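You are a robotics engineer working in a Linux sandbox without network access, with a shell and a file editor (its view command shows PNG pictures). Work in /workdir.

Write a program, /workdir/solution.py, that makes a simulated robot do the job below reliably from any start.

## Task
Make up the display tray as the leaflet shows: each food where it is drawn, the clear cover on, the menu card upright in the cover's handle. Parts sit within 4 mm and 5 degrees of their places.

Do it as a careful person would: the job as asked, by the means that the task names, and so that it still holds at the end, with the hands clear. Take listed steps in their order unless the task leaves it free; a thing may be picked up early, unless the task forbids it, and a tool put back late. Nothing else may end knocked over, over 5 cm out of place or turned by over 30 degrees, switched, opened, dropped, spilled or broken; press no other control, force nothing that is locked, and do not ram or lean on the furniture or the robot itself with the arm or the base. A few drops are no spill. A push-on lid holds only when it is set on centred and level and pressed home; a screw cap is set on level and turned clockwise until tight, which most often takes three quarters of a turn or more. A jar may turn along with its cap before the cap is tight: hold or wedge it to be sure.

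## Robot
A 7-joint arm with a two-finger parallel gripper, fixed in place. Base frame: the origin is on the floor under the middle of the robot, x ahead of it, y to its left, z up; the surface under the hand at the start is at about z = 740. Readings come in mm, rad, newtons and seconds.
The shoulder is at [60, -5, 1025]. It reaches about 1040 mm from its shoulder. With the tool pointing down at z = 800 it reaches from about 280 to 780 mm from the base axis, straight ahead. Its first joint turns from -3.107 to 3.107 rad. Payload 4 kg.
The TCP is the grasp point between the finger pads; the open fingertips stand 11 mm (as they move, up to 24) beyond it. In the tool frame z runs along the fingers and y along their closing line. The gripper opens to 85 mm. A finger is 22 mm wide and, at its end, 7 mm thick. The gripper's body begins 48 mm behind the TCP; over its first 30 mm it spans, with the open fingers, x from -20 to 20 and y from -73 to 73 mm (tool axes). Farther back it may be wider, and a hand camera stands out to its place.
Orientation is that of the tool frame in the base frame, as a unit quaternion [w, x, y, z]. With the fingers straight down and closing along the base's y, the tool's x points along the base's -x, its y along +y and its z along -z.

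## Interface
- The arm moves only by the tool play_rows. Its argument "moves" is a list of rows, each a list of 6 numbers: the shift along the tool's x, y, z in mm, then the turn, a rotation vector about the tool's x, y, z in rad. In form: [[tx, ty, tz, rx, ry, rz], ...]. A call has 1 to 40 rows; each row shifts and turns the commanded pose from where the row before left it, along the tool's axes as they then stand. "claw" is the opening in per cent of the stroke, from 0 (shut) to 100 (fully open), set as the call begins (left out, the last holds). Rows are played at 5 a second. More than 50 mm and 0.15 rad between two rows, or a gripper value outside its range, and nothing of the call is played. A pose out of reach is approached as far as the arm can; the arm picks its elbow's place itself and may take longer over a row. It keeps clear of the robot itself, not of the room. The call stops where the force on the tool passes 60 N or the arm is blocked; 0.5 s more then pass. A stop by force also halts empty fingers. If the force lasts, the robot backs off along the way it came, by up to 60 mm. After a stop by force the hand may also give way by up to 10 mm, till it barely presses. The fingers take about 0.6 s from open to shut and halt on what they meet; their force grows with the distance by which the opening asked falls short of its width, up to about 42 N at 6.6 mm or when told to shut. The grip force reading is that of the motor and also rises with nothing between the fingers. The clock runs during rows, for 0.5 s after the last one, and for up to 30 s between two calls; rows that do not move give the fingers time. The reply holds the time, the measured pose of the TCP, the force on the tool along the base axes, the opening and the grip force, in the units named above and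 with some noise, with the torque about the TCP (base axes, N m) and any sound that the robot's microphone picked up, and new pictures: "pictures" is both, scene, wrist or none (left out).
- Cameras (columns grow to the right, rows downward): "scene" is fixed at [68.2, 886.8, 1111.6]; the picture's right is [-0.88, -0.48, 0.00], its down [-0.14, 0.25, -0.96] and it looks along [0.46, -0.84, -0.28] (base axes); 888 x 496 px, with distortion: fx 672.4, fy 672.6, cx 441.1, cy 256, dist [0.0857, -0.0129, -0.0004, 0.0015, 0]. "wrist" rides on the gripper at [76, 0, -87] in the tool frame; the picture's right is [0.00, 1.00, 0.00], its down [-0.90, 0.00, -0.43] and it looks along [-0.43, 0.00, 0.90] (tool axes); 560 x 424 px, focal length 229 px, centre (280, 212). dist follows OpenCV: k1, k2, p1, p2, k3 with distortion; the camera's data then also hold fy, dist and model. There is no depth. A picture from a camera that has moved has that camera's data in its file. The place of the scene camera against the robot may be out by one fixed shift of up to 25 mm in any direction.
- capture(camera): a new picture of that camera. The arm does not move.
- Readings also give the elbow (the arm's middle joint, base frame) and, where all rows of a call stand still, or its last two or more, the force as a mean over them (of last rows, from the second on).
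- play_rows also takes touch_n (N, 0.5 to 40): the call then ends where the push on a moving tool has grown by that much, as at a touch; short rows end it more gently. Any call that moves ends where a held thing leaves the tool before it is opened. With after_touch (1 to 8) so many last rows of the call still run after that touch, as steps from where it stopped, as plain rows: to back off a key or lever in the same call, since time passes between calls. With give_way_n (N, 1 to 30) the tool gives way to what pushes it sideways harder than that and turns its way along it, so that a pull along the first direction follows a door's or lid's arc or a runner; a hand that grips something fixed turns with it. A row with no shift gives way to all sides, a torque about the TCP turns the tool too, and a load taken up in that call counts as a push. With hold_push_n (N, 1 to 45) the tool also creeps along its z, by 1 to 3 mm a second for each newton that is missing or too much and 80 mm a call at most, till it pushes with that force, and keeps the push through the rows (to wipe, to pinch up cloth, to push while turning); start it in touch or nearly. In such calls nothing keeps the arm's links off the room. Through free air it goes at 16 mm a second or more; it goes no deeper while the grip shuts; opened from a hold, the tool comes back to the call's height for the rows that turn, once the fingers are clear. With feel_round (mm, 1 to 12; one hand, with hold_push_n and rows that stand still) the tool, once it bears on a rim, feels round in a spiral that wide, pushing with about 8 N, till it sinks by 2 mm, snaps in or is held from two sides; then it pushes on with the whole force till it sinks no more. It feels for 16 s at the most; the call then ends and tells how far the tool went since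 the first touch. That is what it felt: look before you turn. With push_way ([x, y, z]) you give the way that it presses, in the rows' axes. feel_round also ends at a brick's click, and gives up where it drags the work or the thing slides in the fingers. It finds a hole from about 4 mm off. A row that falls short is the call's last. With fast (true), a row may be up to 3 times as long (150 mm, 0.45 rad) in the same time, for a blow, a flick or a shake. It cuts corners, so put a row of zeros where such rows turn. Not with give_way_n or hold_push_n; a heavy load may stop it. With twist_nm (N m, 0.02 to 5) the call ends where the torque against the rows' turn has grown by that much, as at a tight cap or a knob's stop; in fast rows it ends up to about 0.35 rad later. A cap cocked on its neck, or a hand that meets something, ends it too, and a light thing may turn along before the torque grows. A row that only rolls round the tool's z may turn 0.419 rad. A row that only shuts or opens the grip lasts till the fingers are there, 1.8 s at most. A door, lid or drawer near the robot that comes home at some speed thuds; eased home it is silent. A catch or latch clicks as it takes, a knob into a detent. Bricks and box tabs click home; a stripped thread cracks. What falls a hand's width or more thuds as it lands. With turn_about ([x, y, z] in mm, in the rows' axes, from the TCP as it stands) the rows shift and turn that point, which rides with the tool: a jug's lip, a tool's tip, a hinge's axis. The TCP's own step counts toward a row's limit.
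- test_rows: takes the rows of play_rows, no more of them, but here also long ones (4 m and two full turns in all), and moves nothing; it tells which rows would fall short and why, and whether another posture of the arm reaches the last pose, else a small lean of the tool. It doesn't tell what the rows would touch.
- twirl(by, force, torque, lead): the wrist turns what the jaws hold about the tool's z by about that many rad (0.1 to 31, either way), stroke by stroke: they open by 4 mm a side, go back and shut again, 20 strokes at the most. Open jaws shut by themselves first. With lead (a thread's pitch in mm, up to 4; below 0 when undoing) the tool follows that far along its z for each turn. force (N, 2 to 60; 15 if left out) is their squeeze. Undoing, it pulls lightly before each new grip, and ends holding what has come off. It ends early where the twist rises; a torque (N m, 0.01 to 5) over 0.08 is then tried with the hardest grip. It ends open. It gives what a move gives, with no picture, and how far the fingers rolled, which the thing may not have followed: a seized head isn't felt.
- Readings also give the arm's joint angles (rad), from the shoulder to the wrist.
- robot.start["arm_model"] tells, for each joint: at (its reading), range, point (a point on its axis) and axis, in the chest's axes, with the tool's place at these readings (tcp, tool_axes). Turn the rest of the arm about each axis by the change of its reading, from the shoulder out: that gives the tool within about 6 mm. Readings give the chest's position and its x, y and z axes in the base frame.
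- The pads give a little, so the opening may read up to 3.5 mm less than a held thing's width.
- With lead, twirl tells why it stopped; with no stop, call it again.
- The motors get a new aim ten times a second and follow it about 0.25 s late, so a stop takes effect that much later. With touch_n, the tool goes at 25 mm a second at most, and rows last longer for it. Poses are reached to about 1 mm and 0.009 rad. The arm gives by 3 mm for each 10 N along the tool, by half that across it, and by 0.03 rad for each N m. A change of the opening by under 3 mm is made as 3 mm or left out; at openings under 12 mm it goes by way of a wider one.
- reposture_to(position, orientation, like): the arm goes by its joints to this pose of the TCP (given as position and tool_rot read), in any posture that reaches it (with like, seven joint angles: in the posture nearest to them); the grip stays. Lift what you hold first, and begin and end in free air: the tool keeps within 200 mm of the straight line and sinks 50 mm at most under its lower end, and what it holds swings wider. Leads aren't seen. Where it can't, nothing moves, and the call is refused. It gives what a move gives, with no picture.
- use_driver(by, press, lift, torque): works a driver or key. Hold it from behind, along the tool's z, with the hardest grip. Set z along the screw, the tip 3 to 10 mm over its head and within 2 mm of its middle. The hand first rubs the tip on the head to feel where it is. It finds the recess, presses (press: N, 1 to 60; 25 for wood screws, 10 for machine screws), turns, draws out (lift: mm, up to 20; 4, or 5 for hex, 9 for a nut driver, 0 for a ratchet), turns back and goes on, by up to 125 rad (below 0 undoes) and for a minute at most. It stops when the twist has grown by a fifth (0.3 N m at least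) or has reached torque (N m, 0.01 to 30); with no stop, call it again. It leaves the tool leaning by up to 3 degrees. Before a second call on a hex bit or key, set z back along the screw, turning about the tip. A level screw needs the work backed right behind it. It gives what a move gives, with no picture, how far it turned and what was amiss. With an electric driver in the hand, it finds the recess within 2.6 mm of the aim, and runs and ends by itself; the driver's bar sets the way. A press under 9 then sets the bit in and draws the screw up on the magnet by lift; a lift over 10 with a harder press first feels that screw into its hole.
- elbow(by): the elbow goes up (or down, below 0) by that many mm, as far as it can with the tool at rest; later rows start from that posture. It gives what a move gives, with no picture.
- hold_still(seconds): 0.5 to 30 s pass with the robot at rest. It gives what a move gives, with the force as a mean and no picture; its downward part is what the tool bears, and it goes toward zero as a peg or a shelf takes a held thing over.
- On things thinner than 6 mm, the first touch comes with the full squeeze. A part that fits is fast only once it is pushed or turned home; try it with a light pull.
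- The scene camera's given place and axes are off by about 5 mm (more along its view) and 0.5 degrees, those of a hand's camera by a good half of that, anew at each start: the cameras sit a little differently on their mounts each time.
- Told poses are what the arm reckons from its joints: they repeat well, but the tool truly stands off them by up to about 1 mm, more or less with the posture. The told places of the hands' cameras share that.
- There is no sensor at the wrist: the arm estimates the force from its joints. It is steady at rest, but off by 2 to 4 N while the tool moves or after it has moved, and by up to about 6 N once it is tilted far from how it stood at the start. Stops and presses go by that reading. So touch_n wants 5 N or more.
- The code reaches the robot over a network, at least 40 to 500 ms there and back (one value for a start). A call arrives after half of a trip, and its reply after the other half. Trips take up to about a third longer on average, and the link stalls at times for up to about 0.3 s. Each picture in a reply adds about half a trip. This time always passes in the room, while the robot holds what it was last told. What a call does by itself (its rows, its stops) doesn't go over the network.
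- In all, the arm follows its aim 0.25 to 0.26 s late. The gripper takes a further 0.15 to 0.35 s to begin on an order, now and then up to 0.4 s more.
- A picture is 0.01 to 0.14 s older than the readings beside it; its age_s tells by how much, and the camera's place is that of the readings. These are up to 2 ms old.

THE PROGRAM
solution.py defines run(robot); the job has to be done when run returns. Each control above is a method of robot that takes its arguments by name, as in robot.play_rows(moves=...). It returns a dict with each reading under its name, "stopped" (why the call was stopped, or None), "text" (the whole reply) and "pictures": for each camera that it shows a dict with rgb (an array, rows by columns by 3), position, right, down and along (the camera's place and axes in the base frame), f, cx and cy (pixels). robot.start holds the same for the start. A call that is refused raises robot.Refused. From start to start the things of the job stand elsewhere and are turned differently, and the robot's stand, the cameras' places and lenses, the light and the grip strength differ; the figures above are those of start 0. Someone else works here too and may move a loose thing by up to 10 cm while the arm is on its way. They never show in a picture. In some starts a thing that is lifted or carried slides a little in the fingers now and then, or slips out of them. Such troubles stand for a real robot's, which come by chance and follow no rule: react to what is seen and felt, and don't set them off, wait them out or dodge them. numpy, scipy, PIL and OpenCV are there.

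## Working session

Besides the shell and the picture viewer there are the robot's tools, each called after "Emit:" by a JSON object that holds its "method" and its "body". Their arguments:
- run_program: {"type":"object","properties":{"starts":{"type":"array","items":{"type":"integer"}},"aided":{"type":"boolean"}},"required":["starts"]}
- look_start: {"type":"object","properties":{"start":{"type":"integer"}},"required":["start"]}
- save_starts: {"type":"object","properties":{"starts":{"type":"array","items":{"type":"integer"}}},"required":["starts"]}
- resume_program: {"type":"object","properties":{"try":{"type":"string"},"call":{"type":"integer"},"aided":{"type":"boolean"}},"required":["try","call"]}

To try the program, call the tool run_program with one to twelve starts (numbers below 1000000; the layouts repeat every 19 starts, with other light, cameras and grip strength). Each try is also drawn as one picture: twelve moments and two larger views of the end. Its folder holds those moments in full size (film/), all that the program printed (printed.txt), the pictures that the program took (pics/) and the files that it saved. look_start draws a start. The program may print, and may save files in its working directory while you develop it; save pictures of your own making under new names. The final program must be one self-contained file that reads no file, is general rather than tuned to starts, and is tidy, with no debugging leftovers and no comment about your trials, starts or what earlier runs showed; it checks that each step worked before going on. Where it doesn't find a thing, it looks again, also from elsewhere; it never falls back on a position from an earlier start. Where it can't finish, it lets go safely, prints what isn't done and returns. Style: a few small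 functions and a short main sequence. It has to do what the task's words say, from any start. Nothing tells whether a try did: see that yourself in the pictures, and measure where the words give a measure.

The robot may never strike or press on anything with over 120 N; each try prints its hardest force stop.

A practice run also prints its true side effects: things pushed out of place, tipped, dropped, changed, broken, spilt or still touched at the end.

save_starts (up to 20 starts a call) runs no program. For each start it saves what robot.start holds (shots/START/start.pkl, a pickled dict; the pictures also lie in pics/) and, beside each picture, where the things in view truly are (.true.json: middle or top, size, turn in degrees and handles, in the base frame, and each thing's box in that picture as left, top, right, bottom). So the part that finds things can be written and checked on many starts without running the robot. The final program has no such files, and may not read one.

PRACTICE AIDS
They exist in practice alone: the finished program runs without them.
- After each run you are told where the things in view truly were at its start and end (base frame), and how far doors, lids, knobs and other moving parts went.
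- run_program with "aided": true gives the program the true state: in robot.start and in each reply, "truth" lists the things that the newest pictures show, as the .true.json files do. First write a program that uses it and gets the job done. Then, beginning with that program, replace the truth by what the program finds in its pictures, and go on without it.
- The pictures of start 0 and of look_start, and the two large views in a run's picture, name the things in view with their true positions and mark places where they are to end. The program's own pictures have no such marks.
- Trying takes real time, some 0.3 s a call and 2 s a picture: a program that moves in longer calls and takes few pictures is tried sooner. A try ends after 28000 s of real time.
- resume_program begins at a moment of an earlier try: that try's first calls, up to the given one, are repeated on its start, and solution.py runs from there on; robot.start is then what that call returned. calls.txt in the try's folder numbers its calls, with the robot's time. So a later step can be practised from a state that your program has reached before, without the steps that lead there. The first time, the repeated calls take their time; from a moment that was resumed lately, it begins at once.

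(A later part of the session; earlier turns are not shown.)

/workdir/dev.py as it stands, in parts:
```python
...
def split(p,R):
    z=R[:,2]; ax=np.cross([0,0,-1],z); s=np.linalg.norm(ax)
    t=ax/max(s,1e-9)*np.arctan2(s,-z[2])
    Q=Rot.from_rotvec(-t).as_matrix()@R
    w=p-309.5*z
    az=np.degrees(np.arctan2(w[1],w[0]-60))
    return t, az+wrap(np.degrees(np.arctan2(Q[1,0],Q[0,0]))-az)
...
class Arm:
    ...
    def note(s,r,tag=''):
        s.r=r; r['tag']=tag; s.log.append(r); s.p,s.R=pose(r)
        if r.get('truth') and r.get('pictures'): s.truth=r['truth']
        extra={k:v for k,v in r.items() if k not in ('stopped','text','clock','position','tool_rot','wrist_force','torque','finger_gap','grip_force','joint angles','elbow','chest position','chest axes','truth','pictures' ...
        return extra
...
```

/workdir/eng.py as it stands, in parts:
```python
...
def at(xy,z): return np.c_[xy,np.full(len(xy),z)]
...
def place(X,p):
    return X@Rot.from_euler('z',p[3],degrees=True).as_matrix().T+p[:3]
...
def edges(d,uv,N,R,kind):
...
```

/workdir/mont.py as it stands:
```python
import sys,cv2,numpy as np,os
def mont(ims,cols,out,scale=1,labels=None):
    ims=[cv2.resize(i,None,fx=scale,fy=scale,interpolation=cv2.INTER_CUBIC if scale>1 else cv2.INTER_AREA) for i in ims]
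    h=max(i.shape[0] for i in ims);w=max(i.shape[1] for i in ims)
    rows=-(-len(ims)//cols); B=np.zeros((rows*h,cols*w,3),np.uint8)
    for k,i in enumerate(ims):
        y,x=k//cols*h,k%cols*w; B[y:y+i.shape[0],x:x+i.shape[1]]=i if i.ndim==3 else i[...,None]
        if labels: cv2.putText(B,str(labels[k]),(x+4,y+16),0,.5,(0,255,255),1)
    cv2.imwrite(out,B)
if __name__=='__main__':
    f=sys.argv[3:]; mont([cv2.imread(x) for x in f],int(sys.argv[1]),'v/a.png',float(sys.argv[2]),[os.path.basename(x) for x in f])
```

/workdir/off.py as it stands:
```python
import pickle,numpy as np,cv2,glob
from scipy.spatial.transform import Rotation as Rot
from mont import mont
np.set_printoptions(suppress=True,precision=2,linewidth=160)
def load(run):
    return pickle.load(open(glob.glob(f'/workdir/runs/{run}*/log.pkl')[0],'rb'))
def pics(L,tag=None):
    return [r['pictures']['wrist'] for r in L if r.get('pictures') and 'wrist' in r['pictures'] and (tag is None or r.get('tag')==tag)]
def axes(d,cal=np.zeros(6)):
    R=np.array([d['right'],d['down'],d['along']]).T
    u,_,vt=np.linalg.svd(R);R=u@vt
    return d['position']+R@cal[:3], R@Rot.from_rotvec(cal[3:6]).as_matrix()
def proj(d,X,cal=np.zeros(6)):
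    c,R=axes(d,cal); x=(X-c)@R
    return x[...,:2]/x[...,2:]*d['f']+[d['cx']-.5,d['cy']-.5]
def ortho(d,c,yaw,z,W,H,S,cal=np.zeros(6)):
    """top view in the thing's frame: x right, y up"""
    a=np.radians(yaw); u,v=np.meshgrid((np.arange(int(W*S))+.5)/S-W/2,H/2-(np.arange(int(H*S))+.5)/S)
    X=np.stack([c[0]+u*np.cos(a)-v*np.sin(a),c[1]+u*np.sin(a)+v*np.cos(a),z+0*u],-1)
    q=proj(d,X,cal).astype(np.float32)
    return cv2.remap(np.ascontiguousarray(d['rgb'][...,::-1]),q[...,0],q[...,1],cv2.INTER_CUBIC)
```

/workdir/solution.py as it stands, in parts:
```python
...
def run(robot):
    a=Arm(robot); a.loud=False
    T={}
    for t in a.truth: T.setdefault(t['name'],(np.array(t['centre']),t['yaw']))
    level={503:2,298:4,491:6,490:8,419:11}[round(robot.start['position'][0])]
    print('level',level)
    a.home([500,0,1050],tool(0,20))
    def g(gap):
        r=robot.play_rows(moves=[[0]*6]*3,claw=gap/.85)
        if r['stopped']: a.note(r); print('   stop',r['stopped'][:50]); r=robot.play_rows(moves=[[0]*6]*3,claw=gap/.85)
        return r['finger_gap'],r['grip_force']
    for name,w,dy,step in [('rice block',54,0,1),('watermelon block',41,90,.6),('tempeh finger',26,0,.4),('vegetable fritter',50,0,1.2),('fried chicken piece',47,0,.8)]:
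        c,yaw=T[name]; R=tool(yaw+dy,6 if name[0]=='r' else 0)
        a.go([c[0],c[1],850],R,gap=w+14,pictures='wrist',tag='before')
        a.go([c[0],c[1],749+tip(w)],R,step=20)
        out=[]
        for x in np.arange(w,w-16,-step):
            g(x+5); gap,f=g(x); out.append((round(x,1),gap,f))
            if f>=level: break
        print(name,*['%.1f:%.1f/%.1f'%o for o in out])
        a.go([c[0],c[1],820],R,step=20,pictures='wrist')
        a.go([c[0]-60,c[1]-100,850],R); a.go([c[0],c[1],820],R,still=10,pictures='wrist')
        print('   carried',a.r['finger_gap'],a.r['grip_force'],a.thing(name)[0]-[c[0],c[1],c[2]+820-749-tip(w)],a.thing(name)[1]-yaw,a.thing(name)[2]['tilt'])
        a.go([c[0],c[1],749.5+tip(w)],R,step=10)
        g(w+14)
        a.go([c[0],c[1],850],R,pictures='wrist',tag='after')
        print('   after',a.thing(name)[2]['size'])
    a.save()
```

View /workdir/v/plan.png

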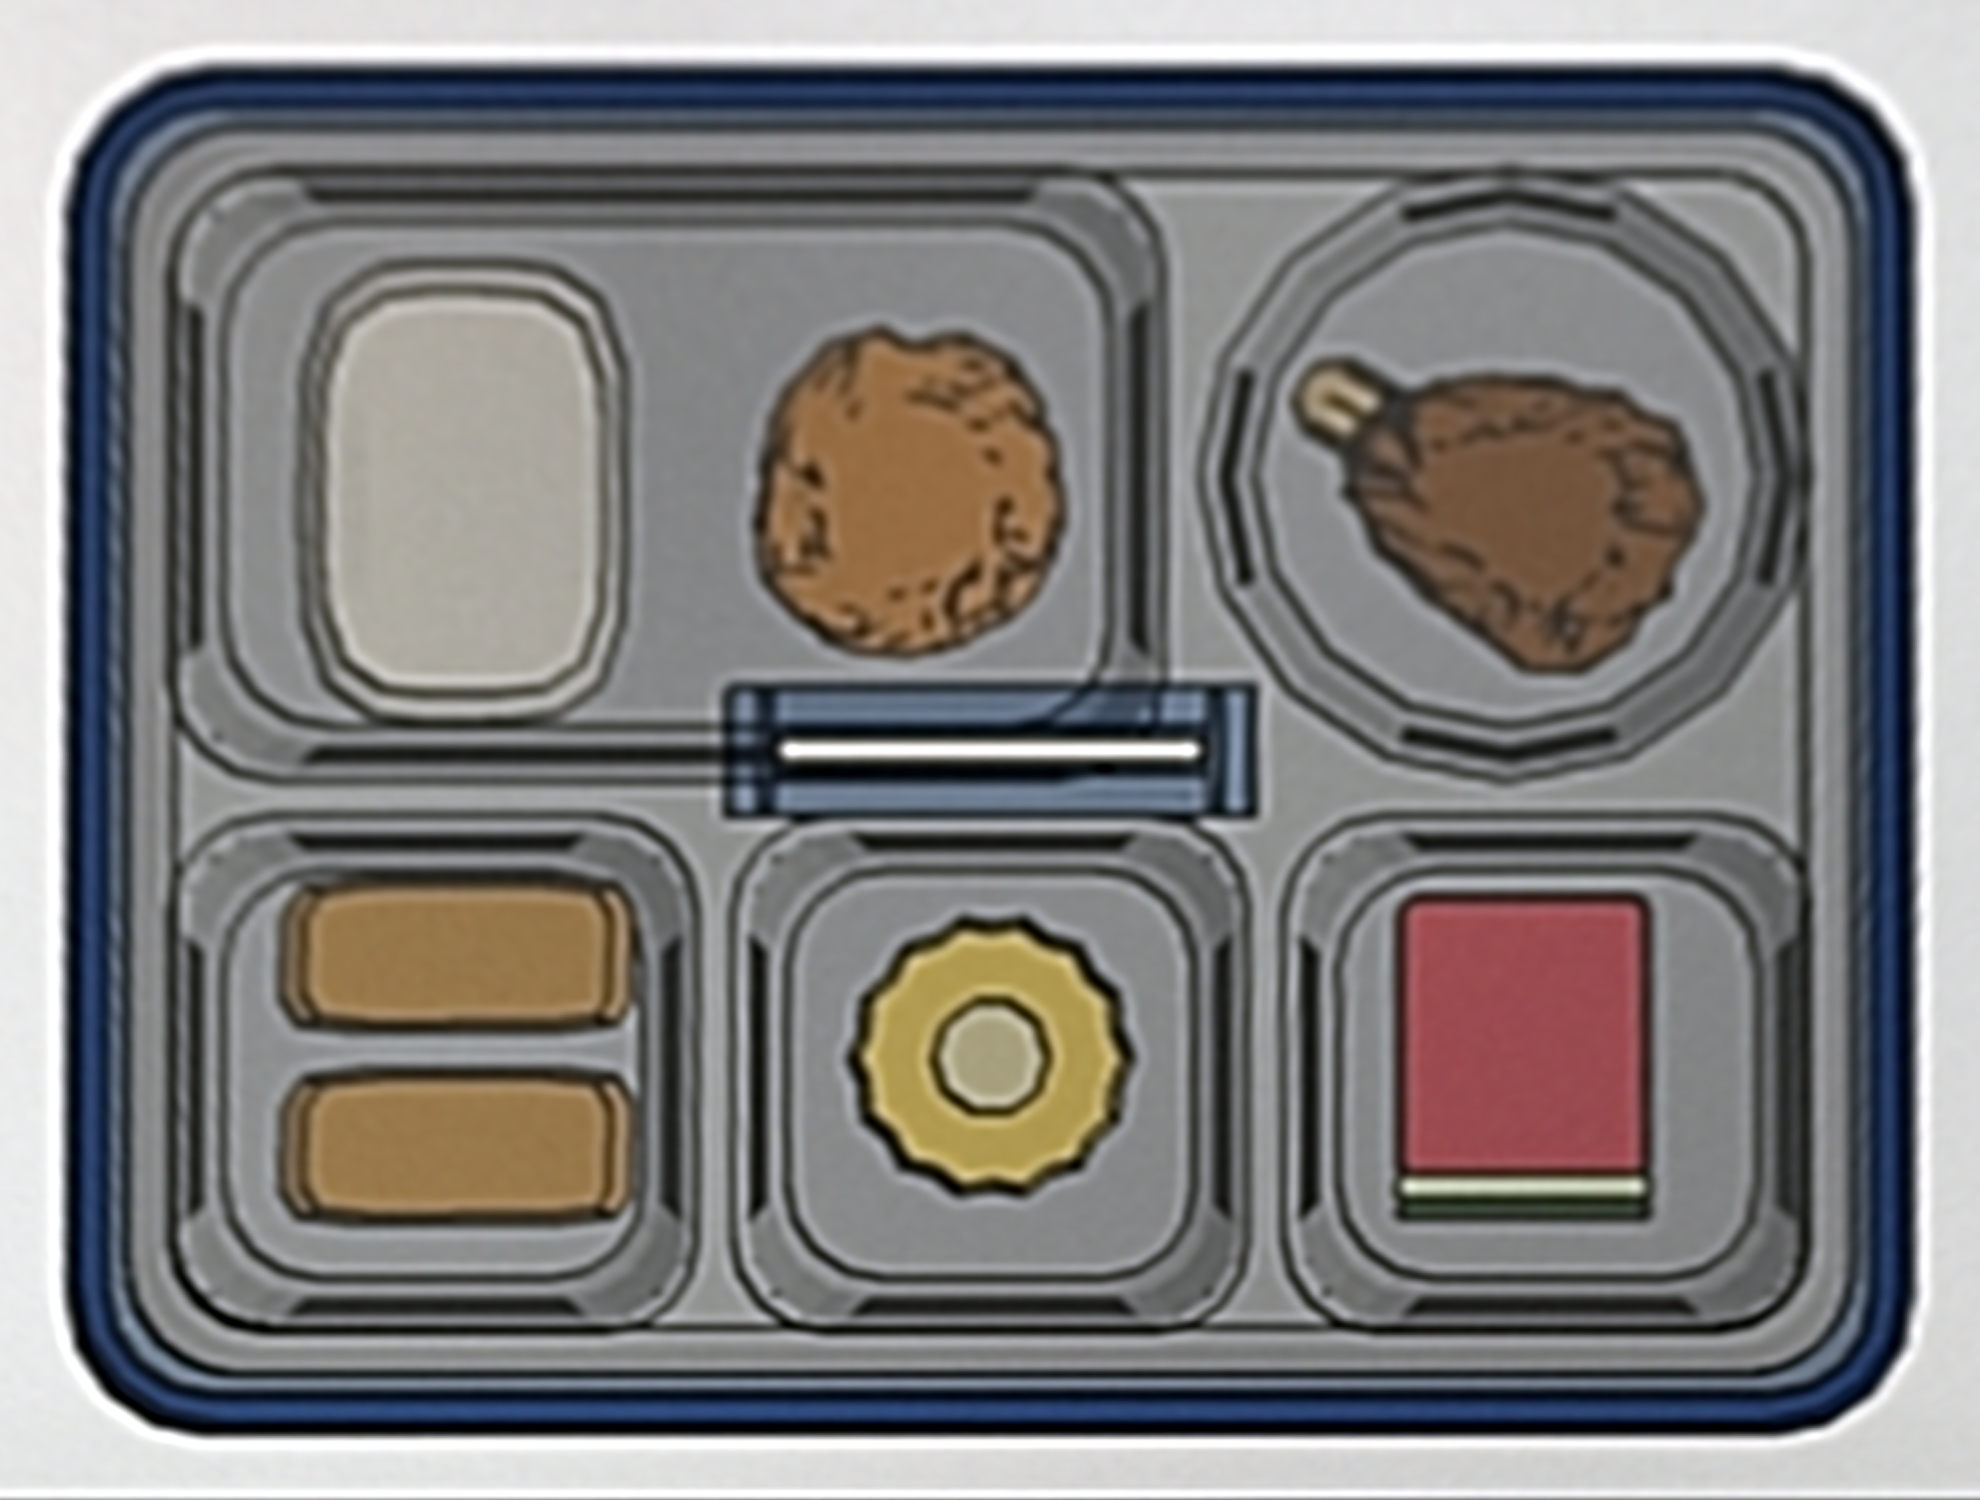

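View /workdir/start0/pics/000_scene.png

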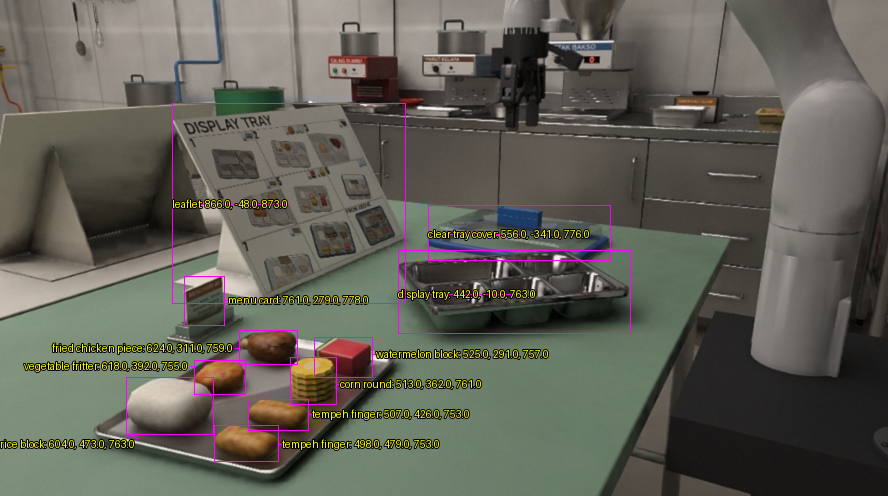

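View /workdir/v/leaf.png

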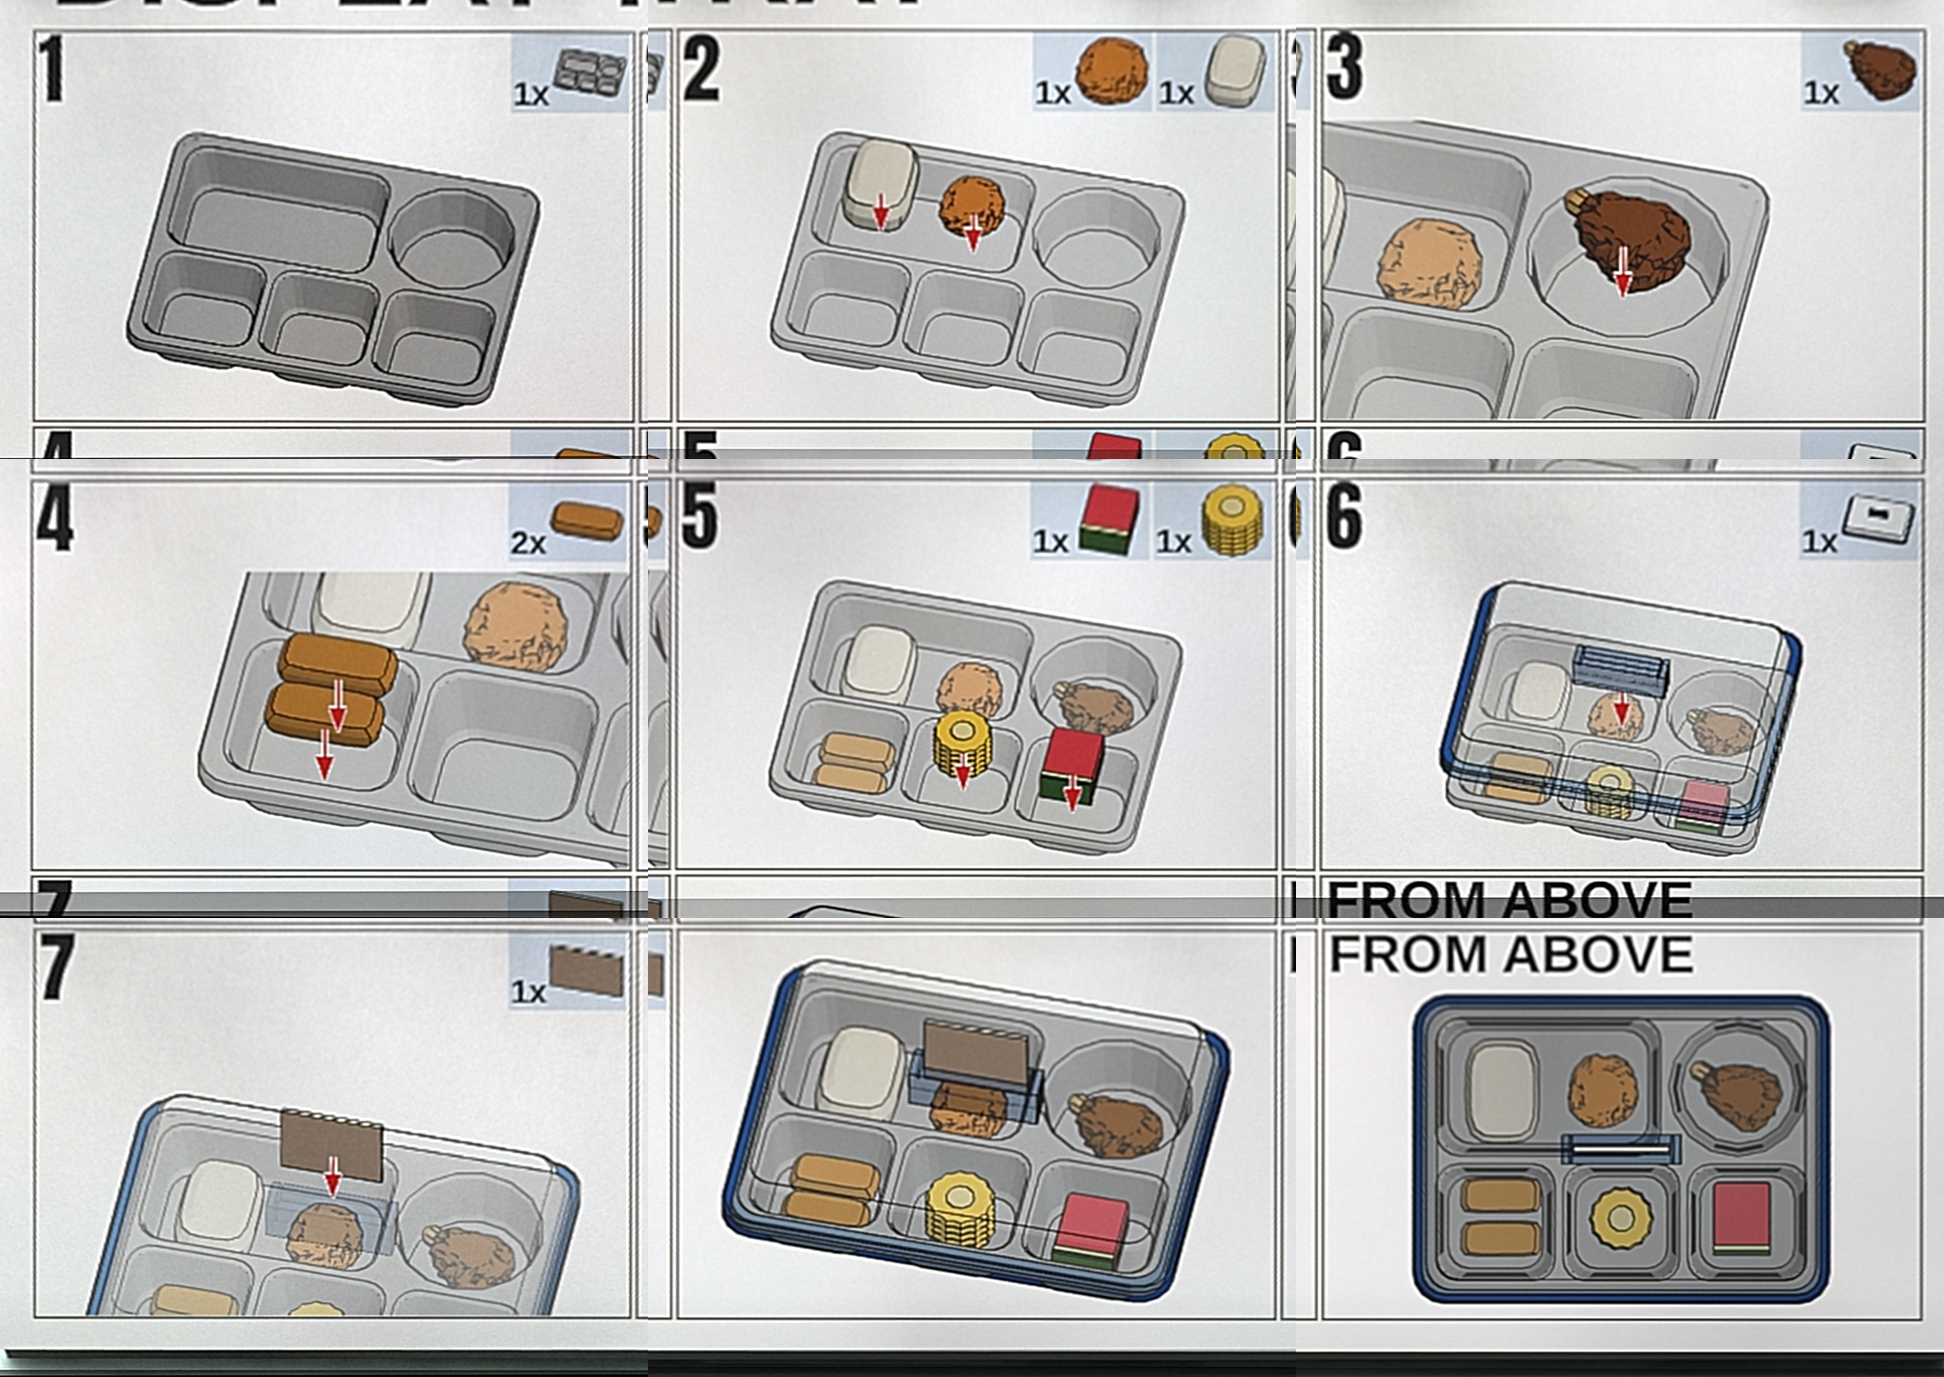

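```bash
cd /workdir && python -c "
import pickle,numpy as np
for s in range(19):
    d=pickle.load(open(f'shots/{s}/start.pkl','rb'))
    import json
    T=json.load(open(f'shots/{s}/pics/000_scene.true.json'))['things']
    print(s,[round(x) for x in d['position']],' '.join('%s(%d,%d,%d)'%(t['name'].split()[-1][:3] if t['name'].split()[-1] not in('block','piece','finger','round') else t['name'][:3],*t['centre'][:2],t['yaw']) for t in T))
"
```

```text
0 [503, -204, 994] tra(442,-10,-46) ric(604,473,8) fri(618,392,-62) fri(624,311,15) tem(498,479,6) tem(507,426,11) cor(513,362,-82) wat(525,291,-86) cov(556,-341,-94) car(761,279,-84) lea(866,-48,-89)
1 [298, -317, 1043] tra(555,-120,-92) ric(565,280,22) fri(599,206,-48) fri(626,129,29) tem(461,259,20) tem(484,210,25) cor(506,150,-68) wat(536,84,-72) cov(624,-451,-114) car(764,63,-58)
2 [104, -362, 1084] tra(379,-482,90) ric(741,-213,-43) fri(688,-276,-113) fri(630,-332,-36) tem(678,-128,-45) tem(643,-169,-40) cor(598,-215,-133) wat(551,-269,-137) cov(95,-750,-131) car(722,-384,-145)
3 [491, -233, 996] tra(595,-70,-95) ric(571,429,1) fri(576,347,-69) fri(574,266,8) tem(467,446,-1) tem(470,393,4) cor(469,328,-89) wat(473,257,-93) cov(640,-391,98) car(783,185,-88)
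4 [490, -67, 1094] tra(511,-93,73) ric(551,345,22) fri(585,271,-48) fri(612,194,29) tem(447,323,20) tem(470,274,25) cor(492,214,-68) wat(522,148,-72) cov(589,-445,-28) car(770,27,-97)
5 [419, -190, 1077] tra(579,43,-86) ric(624,433,-14) fri(608,353,-84) fri(585,275,-7) tem(528,477,-16) tem(517,424,-11) cor(500,362,-104) wat(485,292,-108) cov(484,-294,111) car(734,353,-99)
6 [428, 117, 1028] tra(655,158,-94) ric(591,548,16) fri(617,471,-54) fri(635,392,23) tem(485,539,14) tem(502,487,19) cor(518,425,-74) wat(540,357,-78) cov(682,-291,-73) car(759,345,-98)
7 [385, 252, 1094] tra(681,-112,-176) ric(622,304,7) fri(635,223,-63) fri(641,142,14) tem(516,311,5) tem(525,257,10) cor(531,194,-83) wat(542,122,-87) cov(569,-470,93) car(750,177,-105) pan(580,220,-83)
8 [432, 159, 1041] tra(540,45,68) ric(585,510,2) fri(592,429,-68) fri(591,347,9) tem(480,526,0) tem(484,472,5) cor(485,408,-88) wat(490,336,-92) cov(650,-312,80) car(704,389,-116) pan(536,430,-88)
9 [460, -5, 1087] tra(625,-115,91) ric(568,266,0) fri(572,184,-70) fri(568,103,7) tem(464,285,-2) tem(466,231,3) cor(464,167,-90) wat(467,95,-94) cov(560,-478,39) car(706,165,-87) pan(516,187,-90)
10 [332, -261, 1079] tra(682,-83,176) ric(648,379,12) fri(669,300,-58) fri(682,220,19) tem(542,377,10) tem(556,324,15) cor(567,261,-78) wat(585,191,-82) cov(575,-455,-149) car(790,249,-90)
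11 [393, 303, 1000] tra(625,19,165) ric(674,440,-19) fri(651,362,-89) fri(620,286,-12) tem(583,493,-21) tem(567,441,-16) cor(544,381,-109) wat(522,313,-113) cov(694,-365,-124) car(840,301,-89) pan(600,383,-109)
12 [460, -17, 1093] tra(526,45,-101) ric(541,474,18) fri(570,398,-52) fri(591,319,25) tem(436,460,16) tem(455,410,21) cor(473,348,-72) wat(497,281,-76) cov(629,-380,61) car(742,265,-109)
13 [407, 215, 1095] tra(591,-105,-74) ric(666,320,-21) fri(641,242,-91) fri(607,168,-14) tem(577,376,-23) tem(559,324,-18) cor(534,265,-111) wat(510,197,-115) cov(589,-456,57) car(787,170,-72) pan(590,265,-111)
14 [433, -154, 1083] tra(596,-171,-12) ric(621,228,-4) fri(619,147,-74) fri(610,66,3) tem(518,255,-6) tem(517,201,-1) cor(511,137,-94) wat(508,65,-98) cov(541,-599,-44) car(811,71,-108)
15 [432, -290, 1102] tra(588,-62,84) ric(660,340,16) fri(685,263,-54) fri(702,183,23) tem(554,331,14) tem(571,280,19) cor(586,218,-74) wat(607,149,-78) cov(636,-407,-98) car(865,121,-106)
16 [417, 111, 1016] tra(676,37,1) ric(634,473,4) fri(643,392,-66) fri(645,311,11) tem(529,486,2) tem(535,432,7) cor(537,368,-86) wat(545,297,-90) cov(596,-264,-88) car(796,305,-58) pan(588,392,-86)
17 [446, -34, 1092] tra(709,-117,-12) ric(709,297,-16) fri(690,218,-86) fri(664,141,-9) tem(615,345,-18) tem(602,293,-13) cor(582,232,-106) wat(565,162,-110) cov(575,-507,54) car(872,201,-88)
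18 [437, 142, 1080] tra(642,-102,-90) ric(609,342,-15) fri(591,263,-85) fri(566,185,-8) tem(513,388,-17) tem(501,336,-12) cor(483,274,-105) wat(467,204,-109) cov(611,-435,121) car(779,129,-108) pan(538,280,-105)
```

```bash
cd /workdir && python -c "
from off import *
L=load('006')
P=pics(L,'tray'); mont([np.ascontiguousarray(d['rgb'][...,::-1]) for d in P],3,'v/a.png')
P=pics(L,'cover')+pics(L,'card')[:1]; mont([np.ascontiguousarray(d['rgb'][...,::-1]) for d in P],3,'v/b.png')
"
```

```text
(no output)
```

View /workdir/v/a.png

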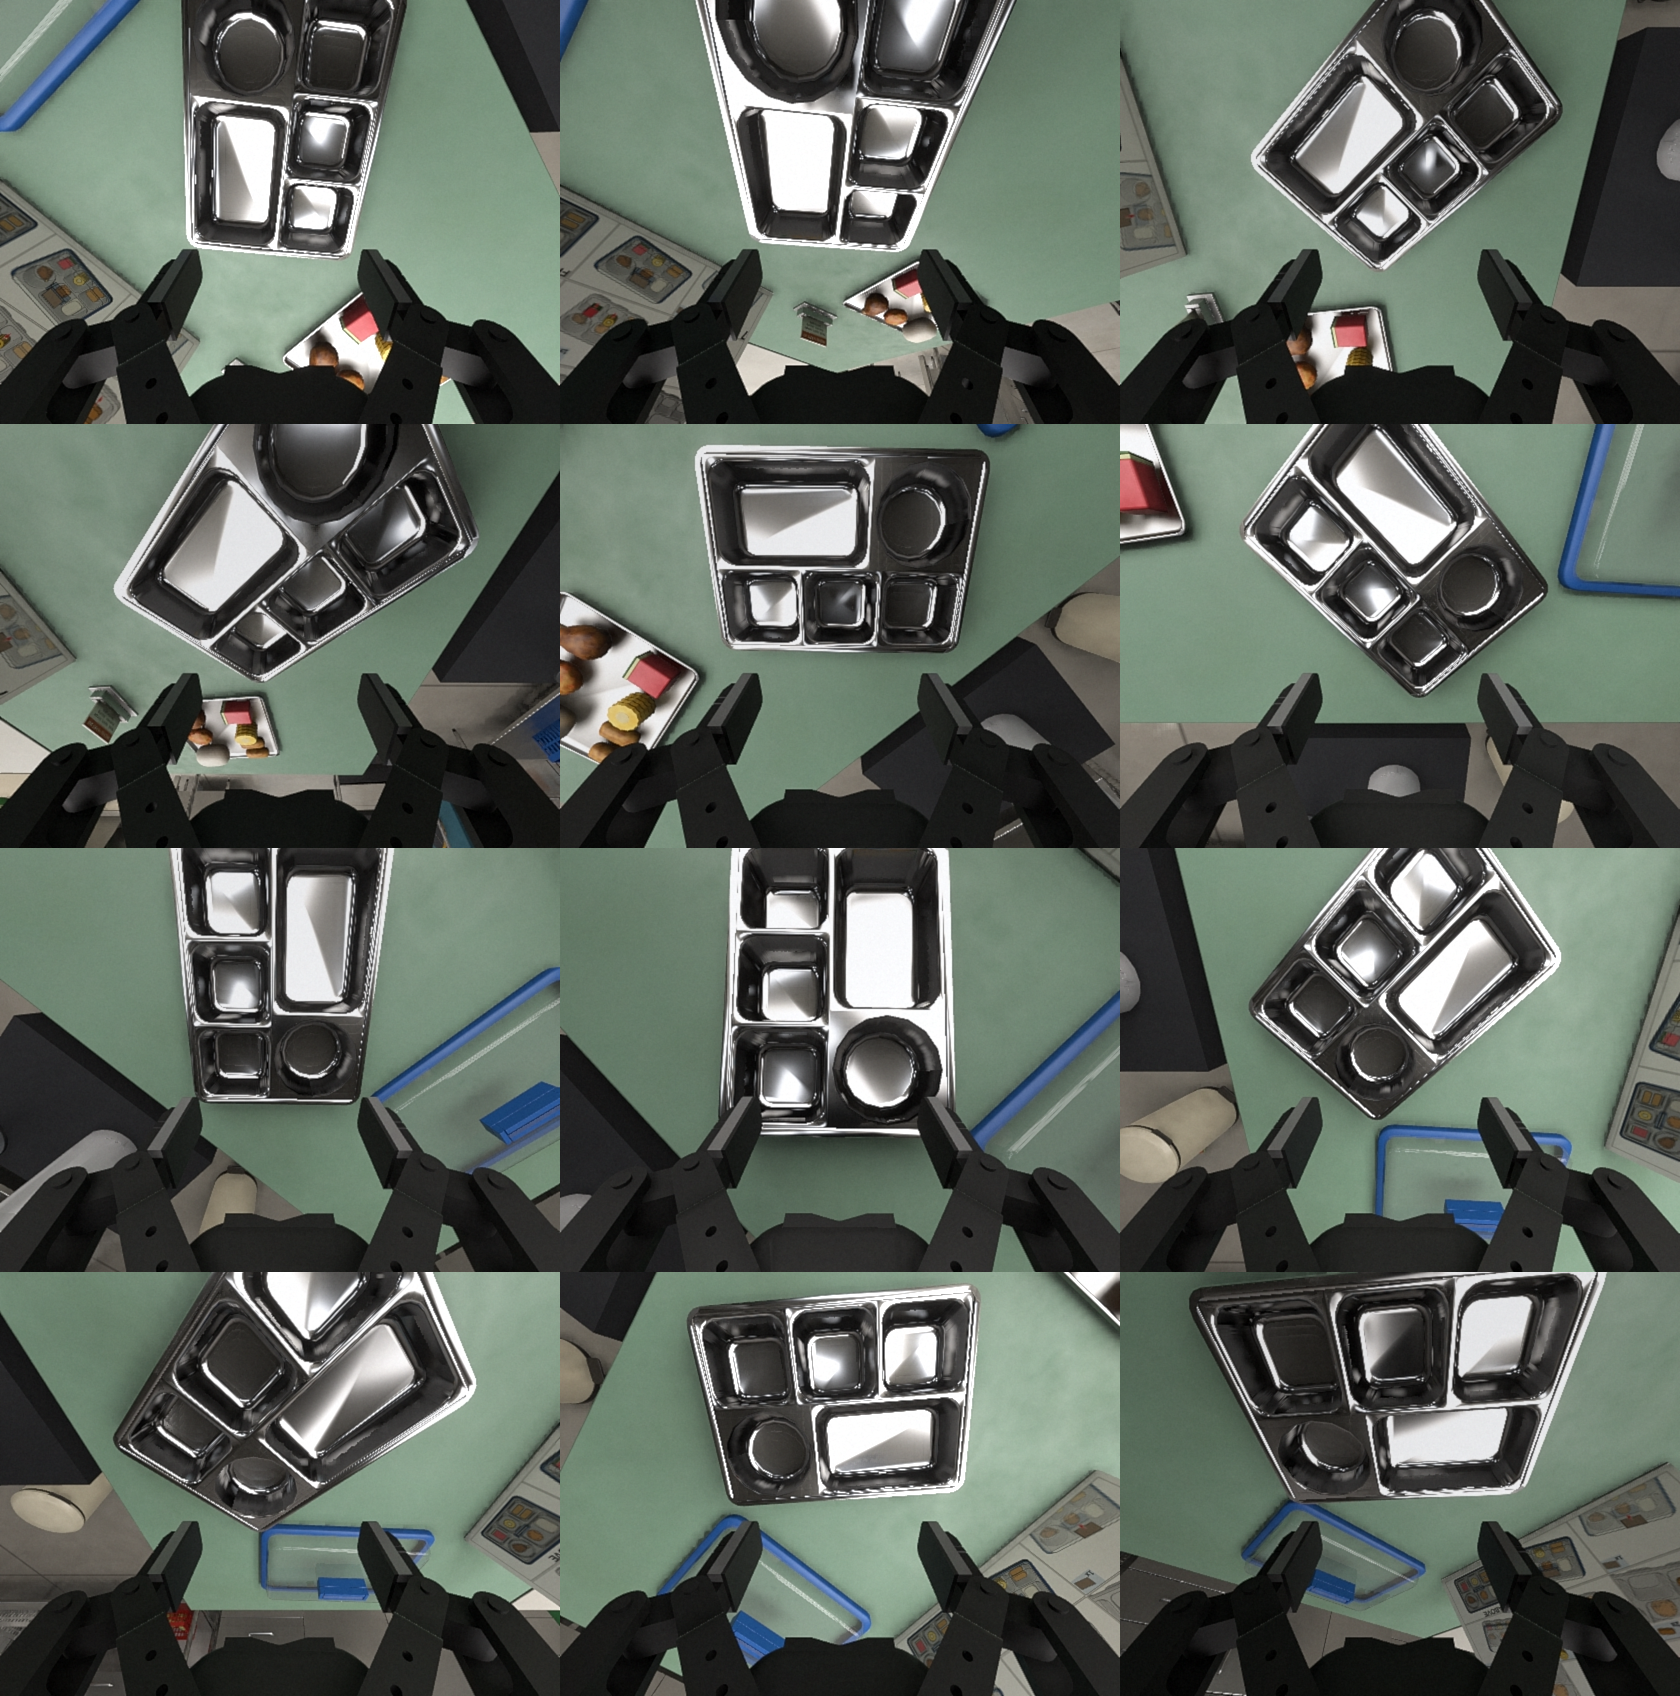

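View /workdir/v/b.png

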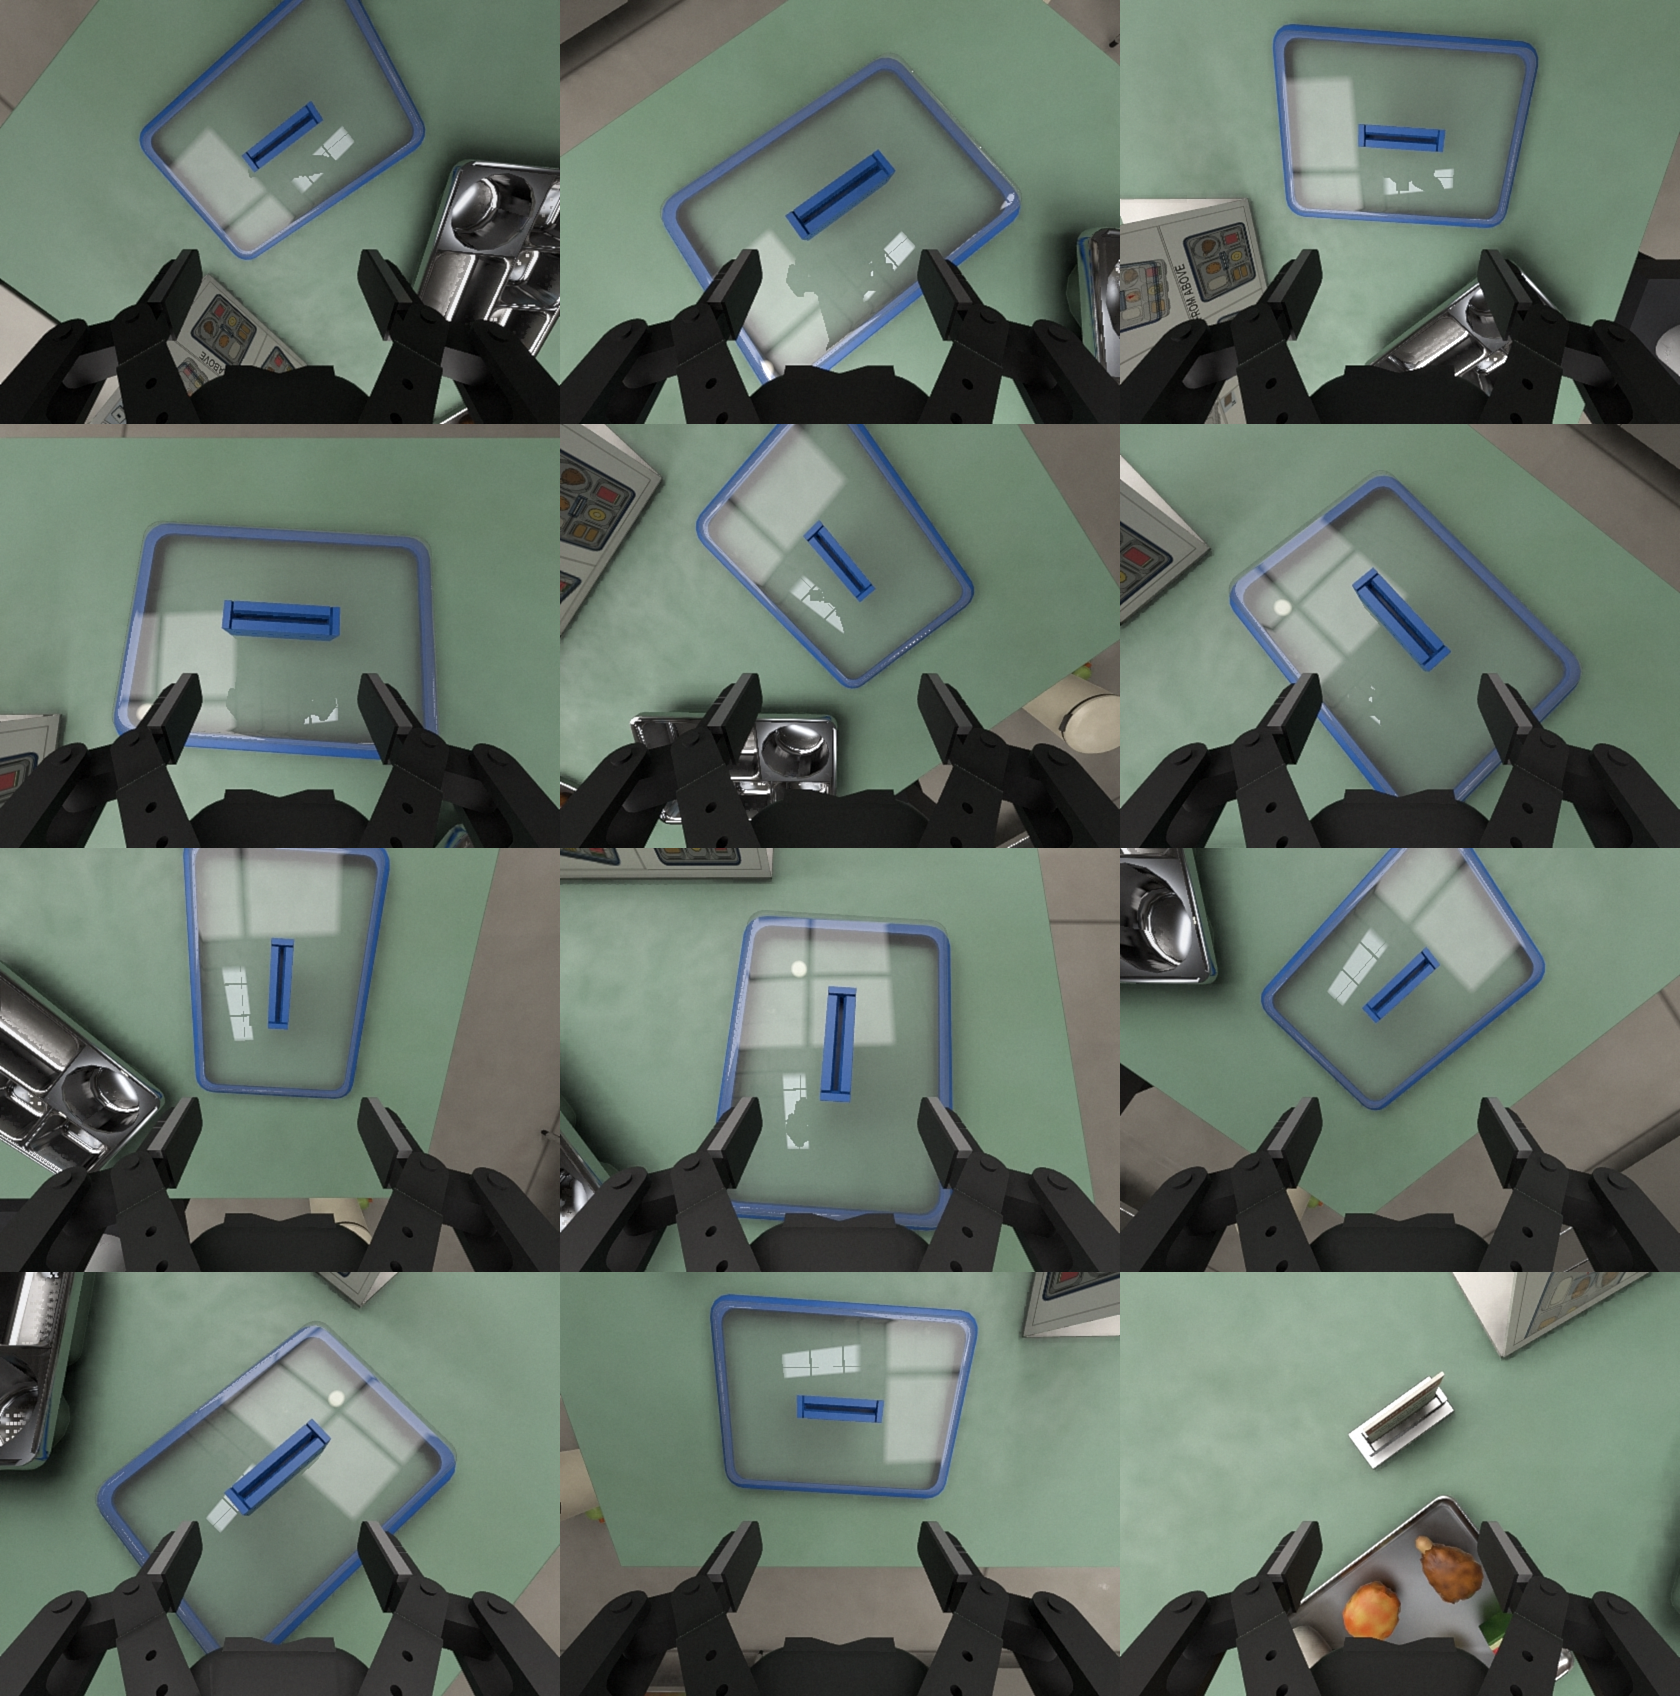

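```bash
cd /workdir && cat > leafmatch.py <<'E'
from off import *
from scipy.ndimage import map_coordinates
im=cv2.imread('v/plan.png').astype(float); S=6
g=im.mean(2)
def outline(c,lo,hi,n=120):
    out=[]
    for t in np.arange(n)*2*np.pi/n:
        r=np.arange(lo,hi,.05); u,v=c[0]+r*np.cos(t),c[1]+r*np.sin(t)
        p=map_coordinates(g,[(125-v)*S-.5,(165+u)*S-.5],order=1)
        # last dark minimum
        k=[i for i in range(10,len(p)-30) if p[i]==p[i-10:i+11].min() and p[i]<85 and p[i+25]>p[i]+25]
        if k: out.append([u[k[-1]],v[k[-1]]])
    return np.array(out)
F=outline((-14,43),15,31); C=outline((89,40),12,32,120)
Bn=outline((58,58),3,9.5,24)
np.savez('leafout.npz',F=F,C=C,B=Bn)
print(F.min(0),F.max(0),(F.min(0)+F.max(0))/2,np.ptp(F,axis=0))
o=im.astype(np.uint8).copy()
for p in np.r_[F,C,Bn]: cv2.circle(o,(int((165+p[0])*S),int((125-p[1])*S)),2,(0,255,255),-1)
L=load('006');cal=np.load('cal0.npy');Q=pickle.load(open('Q.pkl','rb'))
ims=[cv2.resize(o[250:750,680:1180],(400,400)),cv2.resize(o[250:750,1260:1760],(400,400))]
def best(c):
    return sorted(Q,key=lambda d:np.hypot(*(d['position'][:2]-c))/(d['position'][2]-755)+(0 if 30<proj(d,np.r_[c,755],cal)[1]<215 else 9))[:3]
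for d in best(np.array([618,392.])): ims.append(ortho(d,[618,392],-62-90,755,83.3,83.3,4.8,cal))
for d in best(np.array([624,311.])): ims.append(ortho(d,[624,311],15-150,759,83.3,83.3,4.8,cal))
mont(ims,4,'v/a.png')
E
python leafmatch.py
```

```text
[-38.26  16.05] [11.91 69.42] [-13.18  42.74] [50.17 53.37]
```

View /workdir/v/a.png

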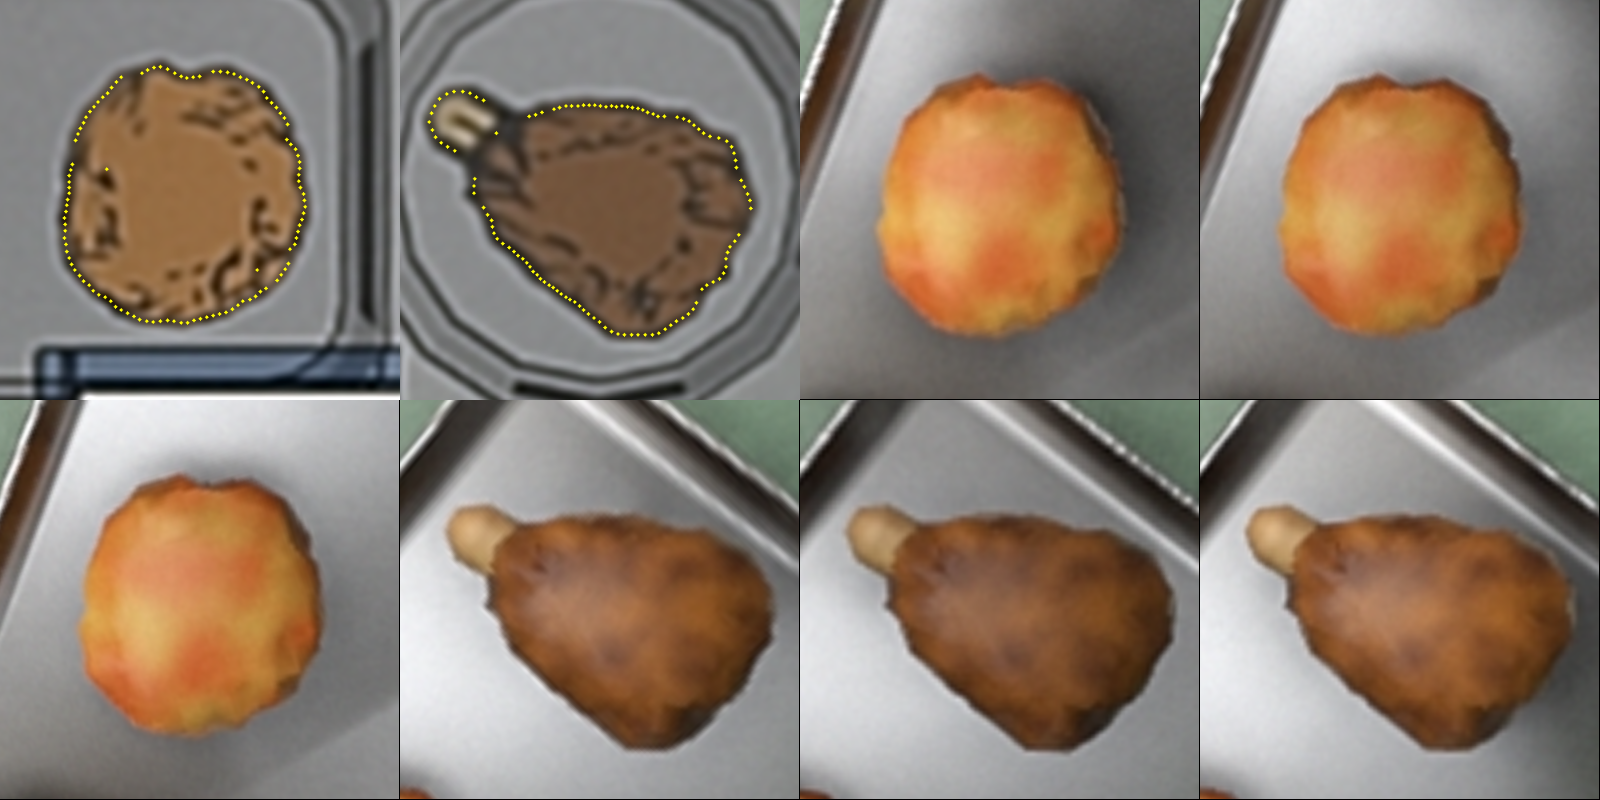

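```bash
cd /workdir && cat > lm2.py <<'E'
from eng import *
from scipy.optimize import least_squares
cal=np.load('cal0.npy');Q=pickle.load(open('Q.pkl','rb'));O=np.load('leafout.npz')
def best(c):
    return sorted(Q,key=lambda d:np.hypot(*(d['position'][:2]-c))/(d['position'][2]-755)+(0 if 30<proj(d,np.r_[c,755],cal)[1]<215 else 9))[:6]
for name,pts,c,yaw,z,lc,la in [('frit',O['F'],[618,392],-62,755,[-13.5,43],90),('chick',np.r_[O['C'],O['B']],[624,311],15,759,[85,43],150)]:
  X=(pts-lc)@Rot.from_euler('z',la,degrees=True).as_matrix()[:2,:2]
  T=np.roll(X,-2,0)-np.roll(X,2,0); N0=T[:,::-1]*[1,-1]; N0/=np.linalg.norm(N0,axis=1,keepdims=True)
  for d in best(np.array(c)):
    p=np.array([*c,z,yaw,0.])
    for R in (4,3,2,2,1.5):
        W=lambda p:proj(d,place(at(X+N0*p[4],0),p),cal)
        uv=W(p); N=W(p+[0,0,0,0,.1])-uv; N/=np.linalg.norm(N,axis=1,keepdims=True); off,ok=edges(d,uv,N,R,'warm'); t=uv+N*off[:,None]
        r=least_squares(lambda x:((W(p+[x[0],x[1],0,x[2],x[3]])-t)*N).sum(1)[ok],np.zeros(4),loss='soft_l1',f_scale=.3); p+=[r.x[0],r.x[1],0,*r.x[2:]]
    dl=Rot.from_euler('z',la-yaw,degrees=True).as_matrix()[:2,:2]@(c-p[:2])
    print(name,p,'truth centre in leaflet',lc+dl,'angle',round(la+yaw-p[3],1),np.median(abs(r.fun)).round(2))
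ims=[]
for s in (0,1,3,4,5):
    L=load(f'007_start{s}')
    for tag in ('before',):
      R=[r for r in L if r.get('tag')==tag]
      for k,name,z in ((3,'vegetable fritter',758),(4,'fried chicken piece',762),(0,'rice block',765),(1,'watermelon block',770),(2,'tempeh finger',760)):
        t=[t for t in L[0]['truth'] if t['name']==name][0]
        ims.append(ortho(R[k]['pictures']['wrist'],t['centre'],t['yaw'],z,100,80,3))
mont(ims,5,'v/a.png')
E
python lm2.py
```

```text
frit [617.85 393.13 755.   -63.28   0.11] truth centre in leaflet [-13.1   44.07] angle 91.3 0.52
frit [617.45 392.64 755.   -63.94   0.42] truth centre in leaflet [-13.69  43.82] angle 91.9 0.37
frit [617.37 392.47 755.   -64.38   0.44] truth centre in leaflet [-13.84  43.71] angle 92.4 0.29
frit [617.11 392.81 755.   -62.53   0.55] truth centre in leaflet [-13.9   44.14] angle 90.5 0.31
frit [617.33 392.61 755.   -62.63   0.5 ] truth centre in leaflet [-13.81  43.85] angle 90.6 0.32
frit [617.32 392.99 755.   -61.4    0.79] truth centre in leaflet [-13.63  44.2 ] angle 89.4 0.56
chick [621.52 310.66 759.    15.18   0.79] truth centre in leaflet [83.   44.52] angle 149.8 0.4
chick [621.31 310.62 759.    15.22   0.86] truth centre in leaflet [82.82 44.63] angle 149.8 0.4
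chick [621.82 310.9  759.    14.74   0.64] truth centre in leaflet [83.39 44.47] angle 150.3 0.3
chick [621.5  310.34 759.    15.45   0.84] truth centre in leaflet [82.77 44.3 ] angle 149.5 0.57
chick [621.77 310.58 759.    15.33   0.79] truth centre in leaflet [83.12 44.28] angle 149.7 0.46
chick [621.05 310.86 759.    15.17   0.79] truth centre in leaflet [82.82 44.99] angle 149.8 0.37
```

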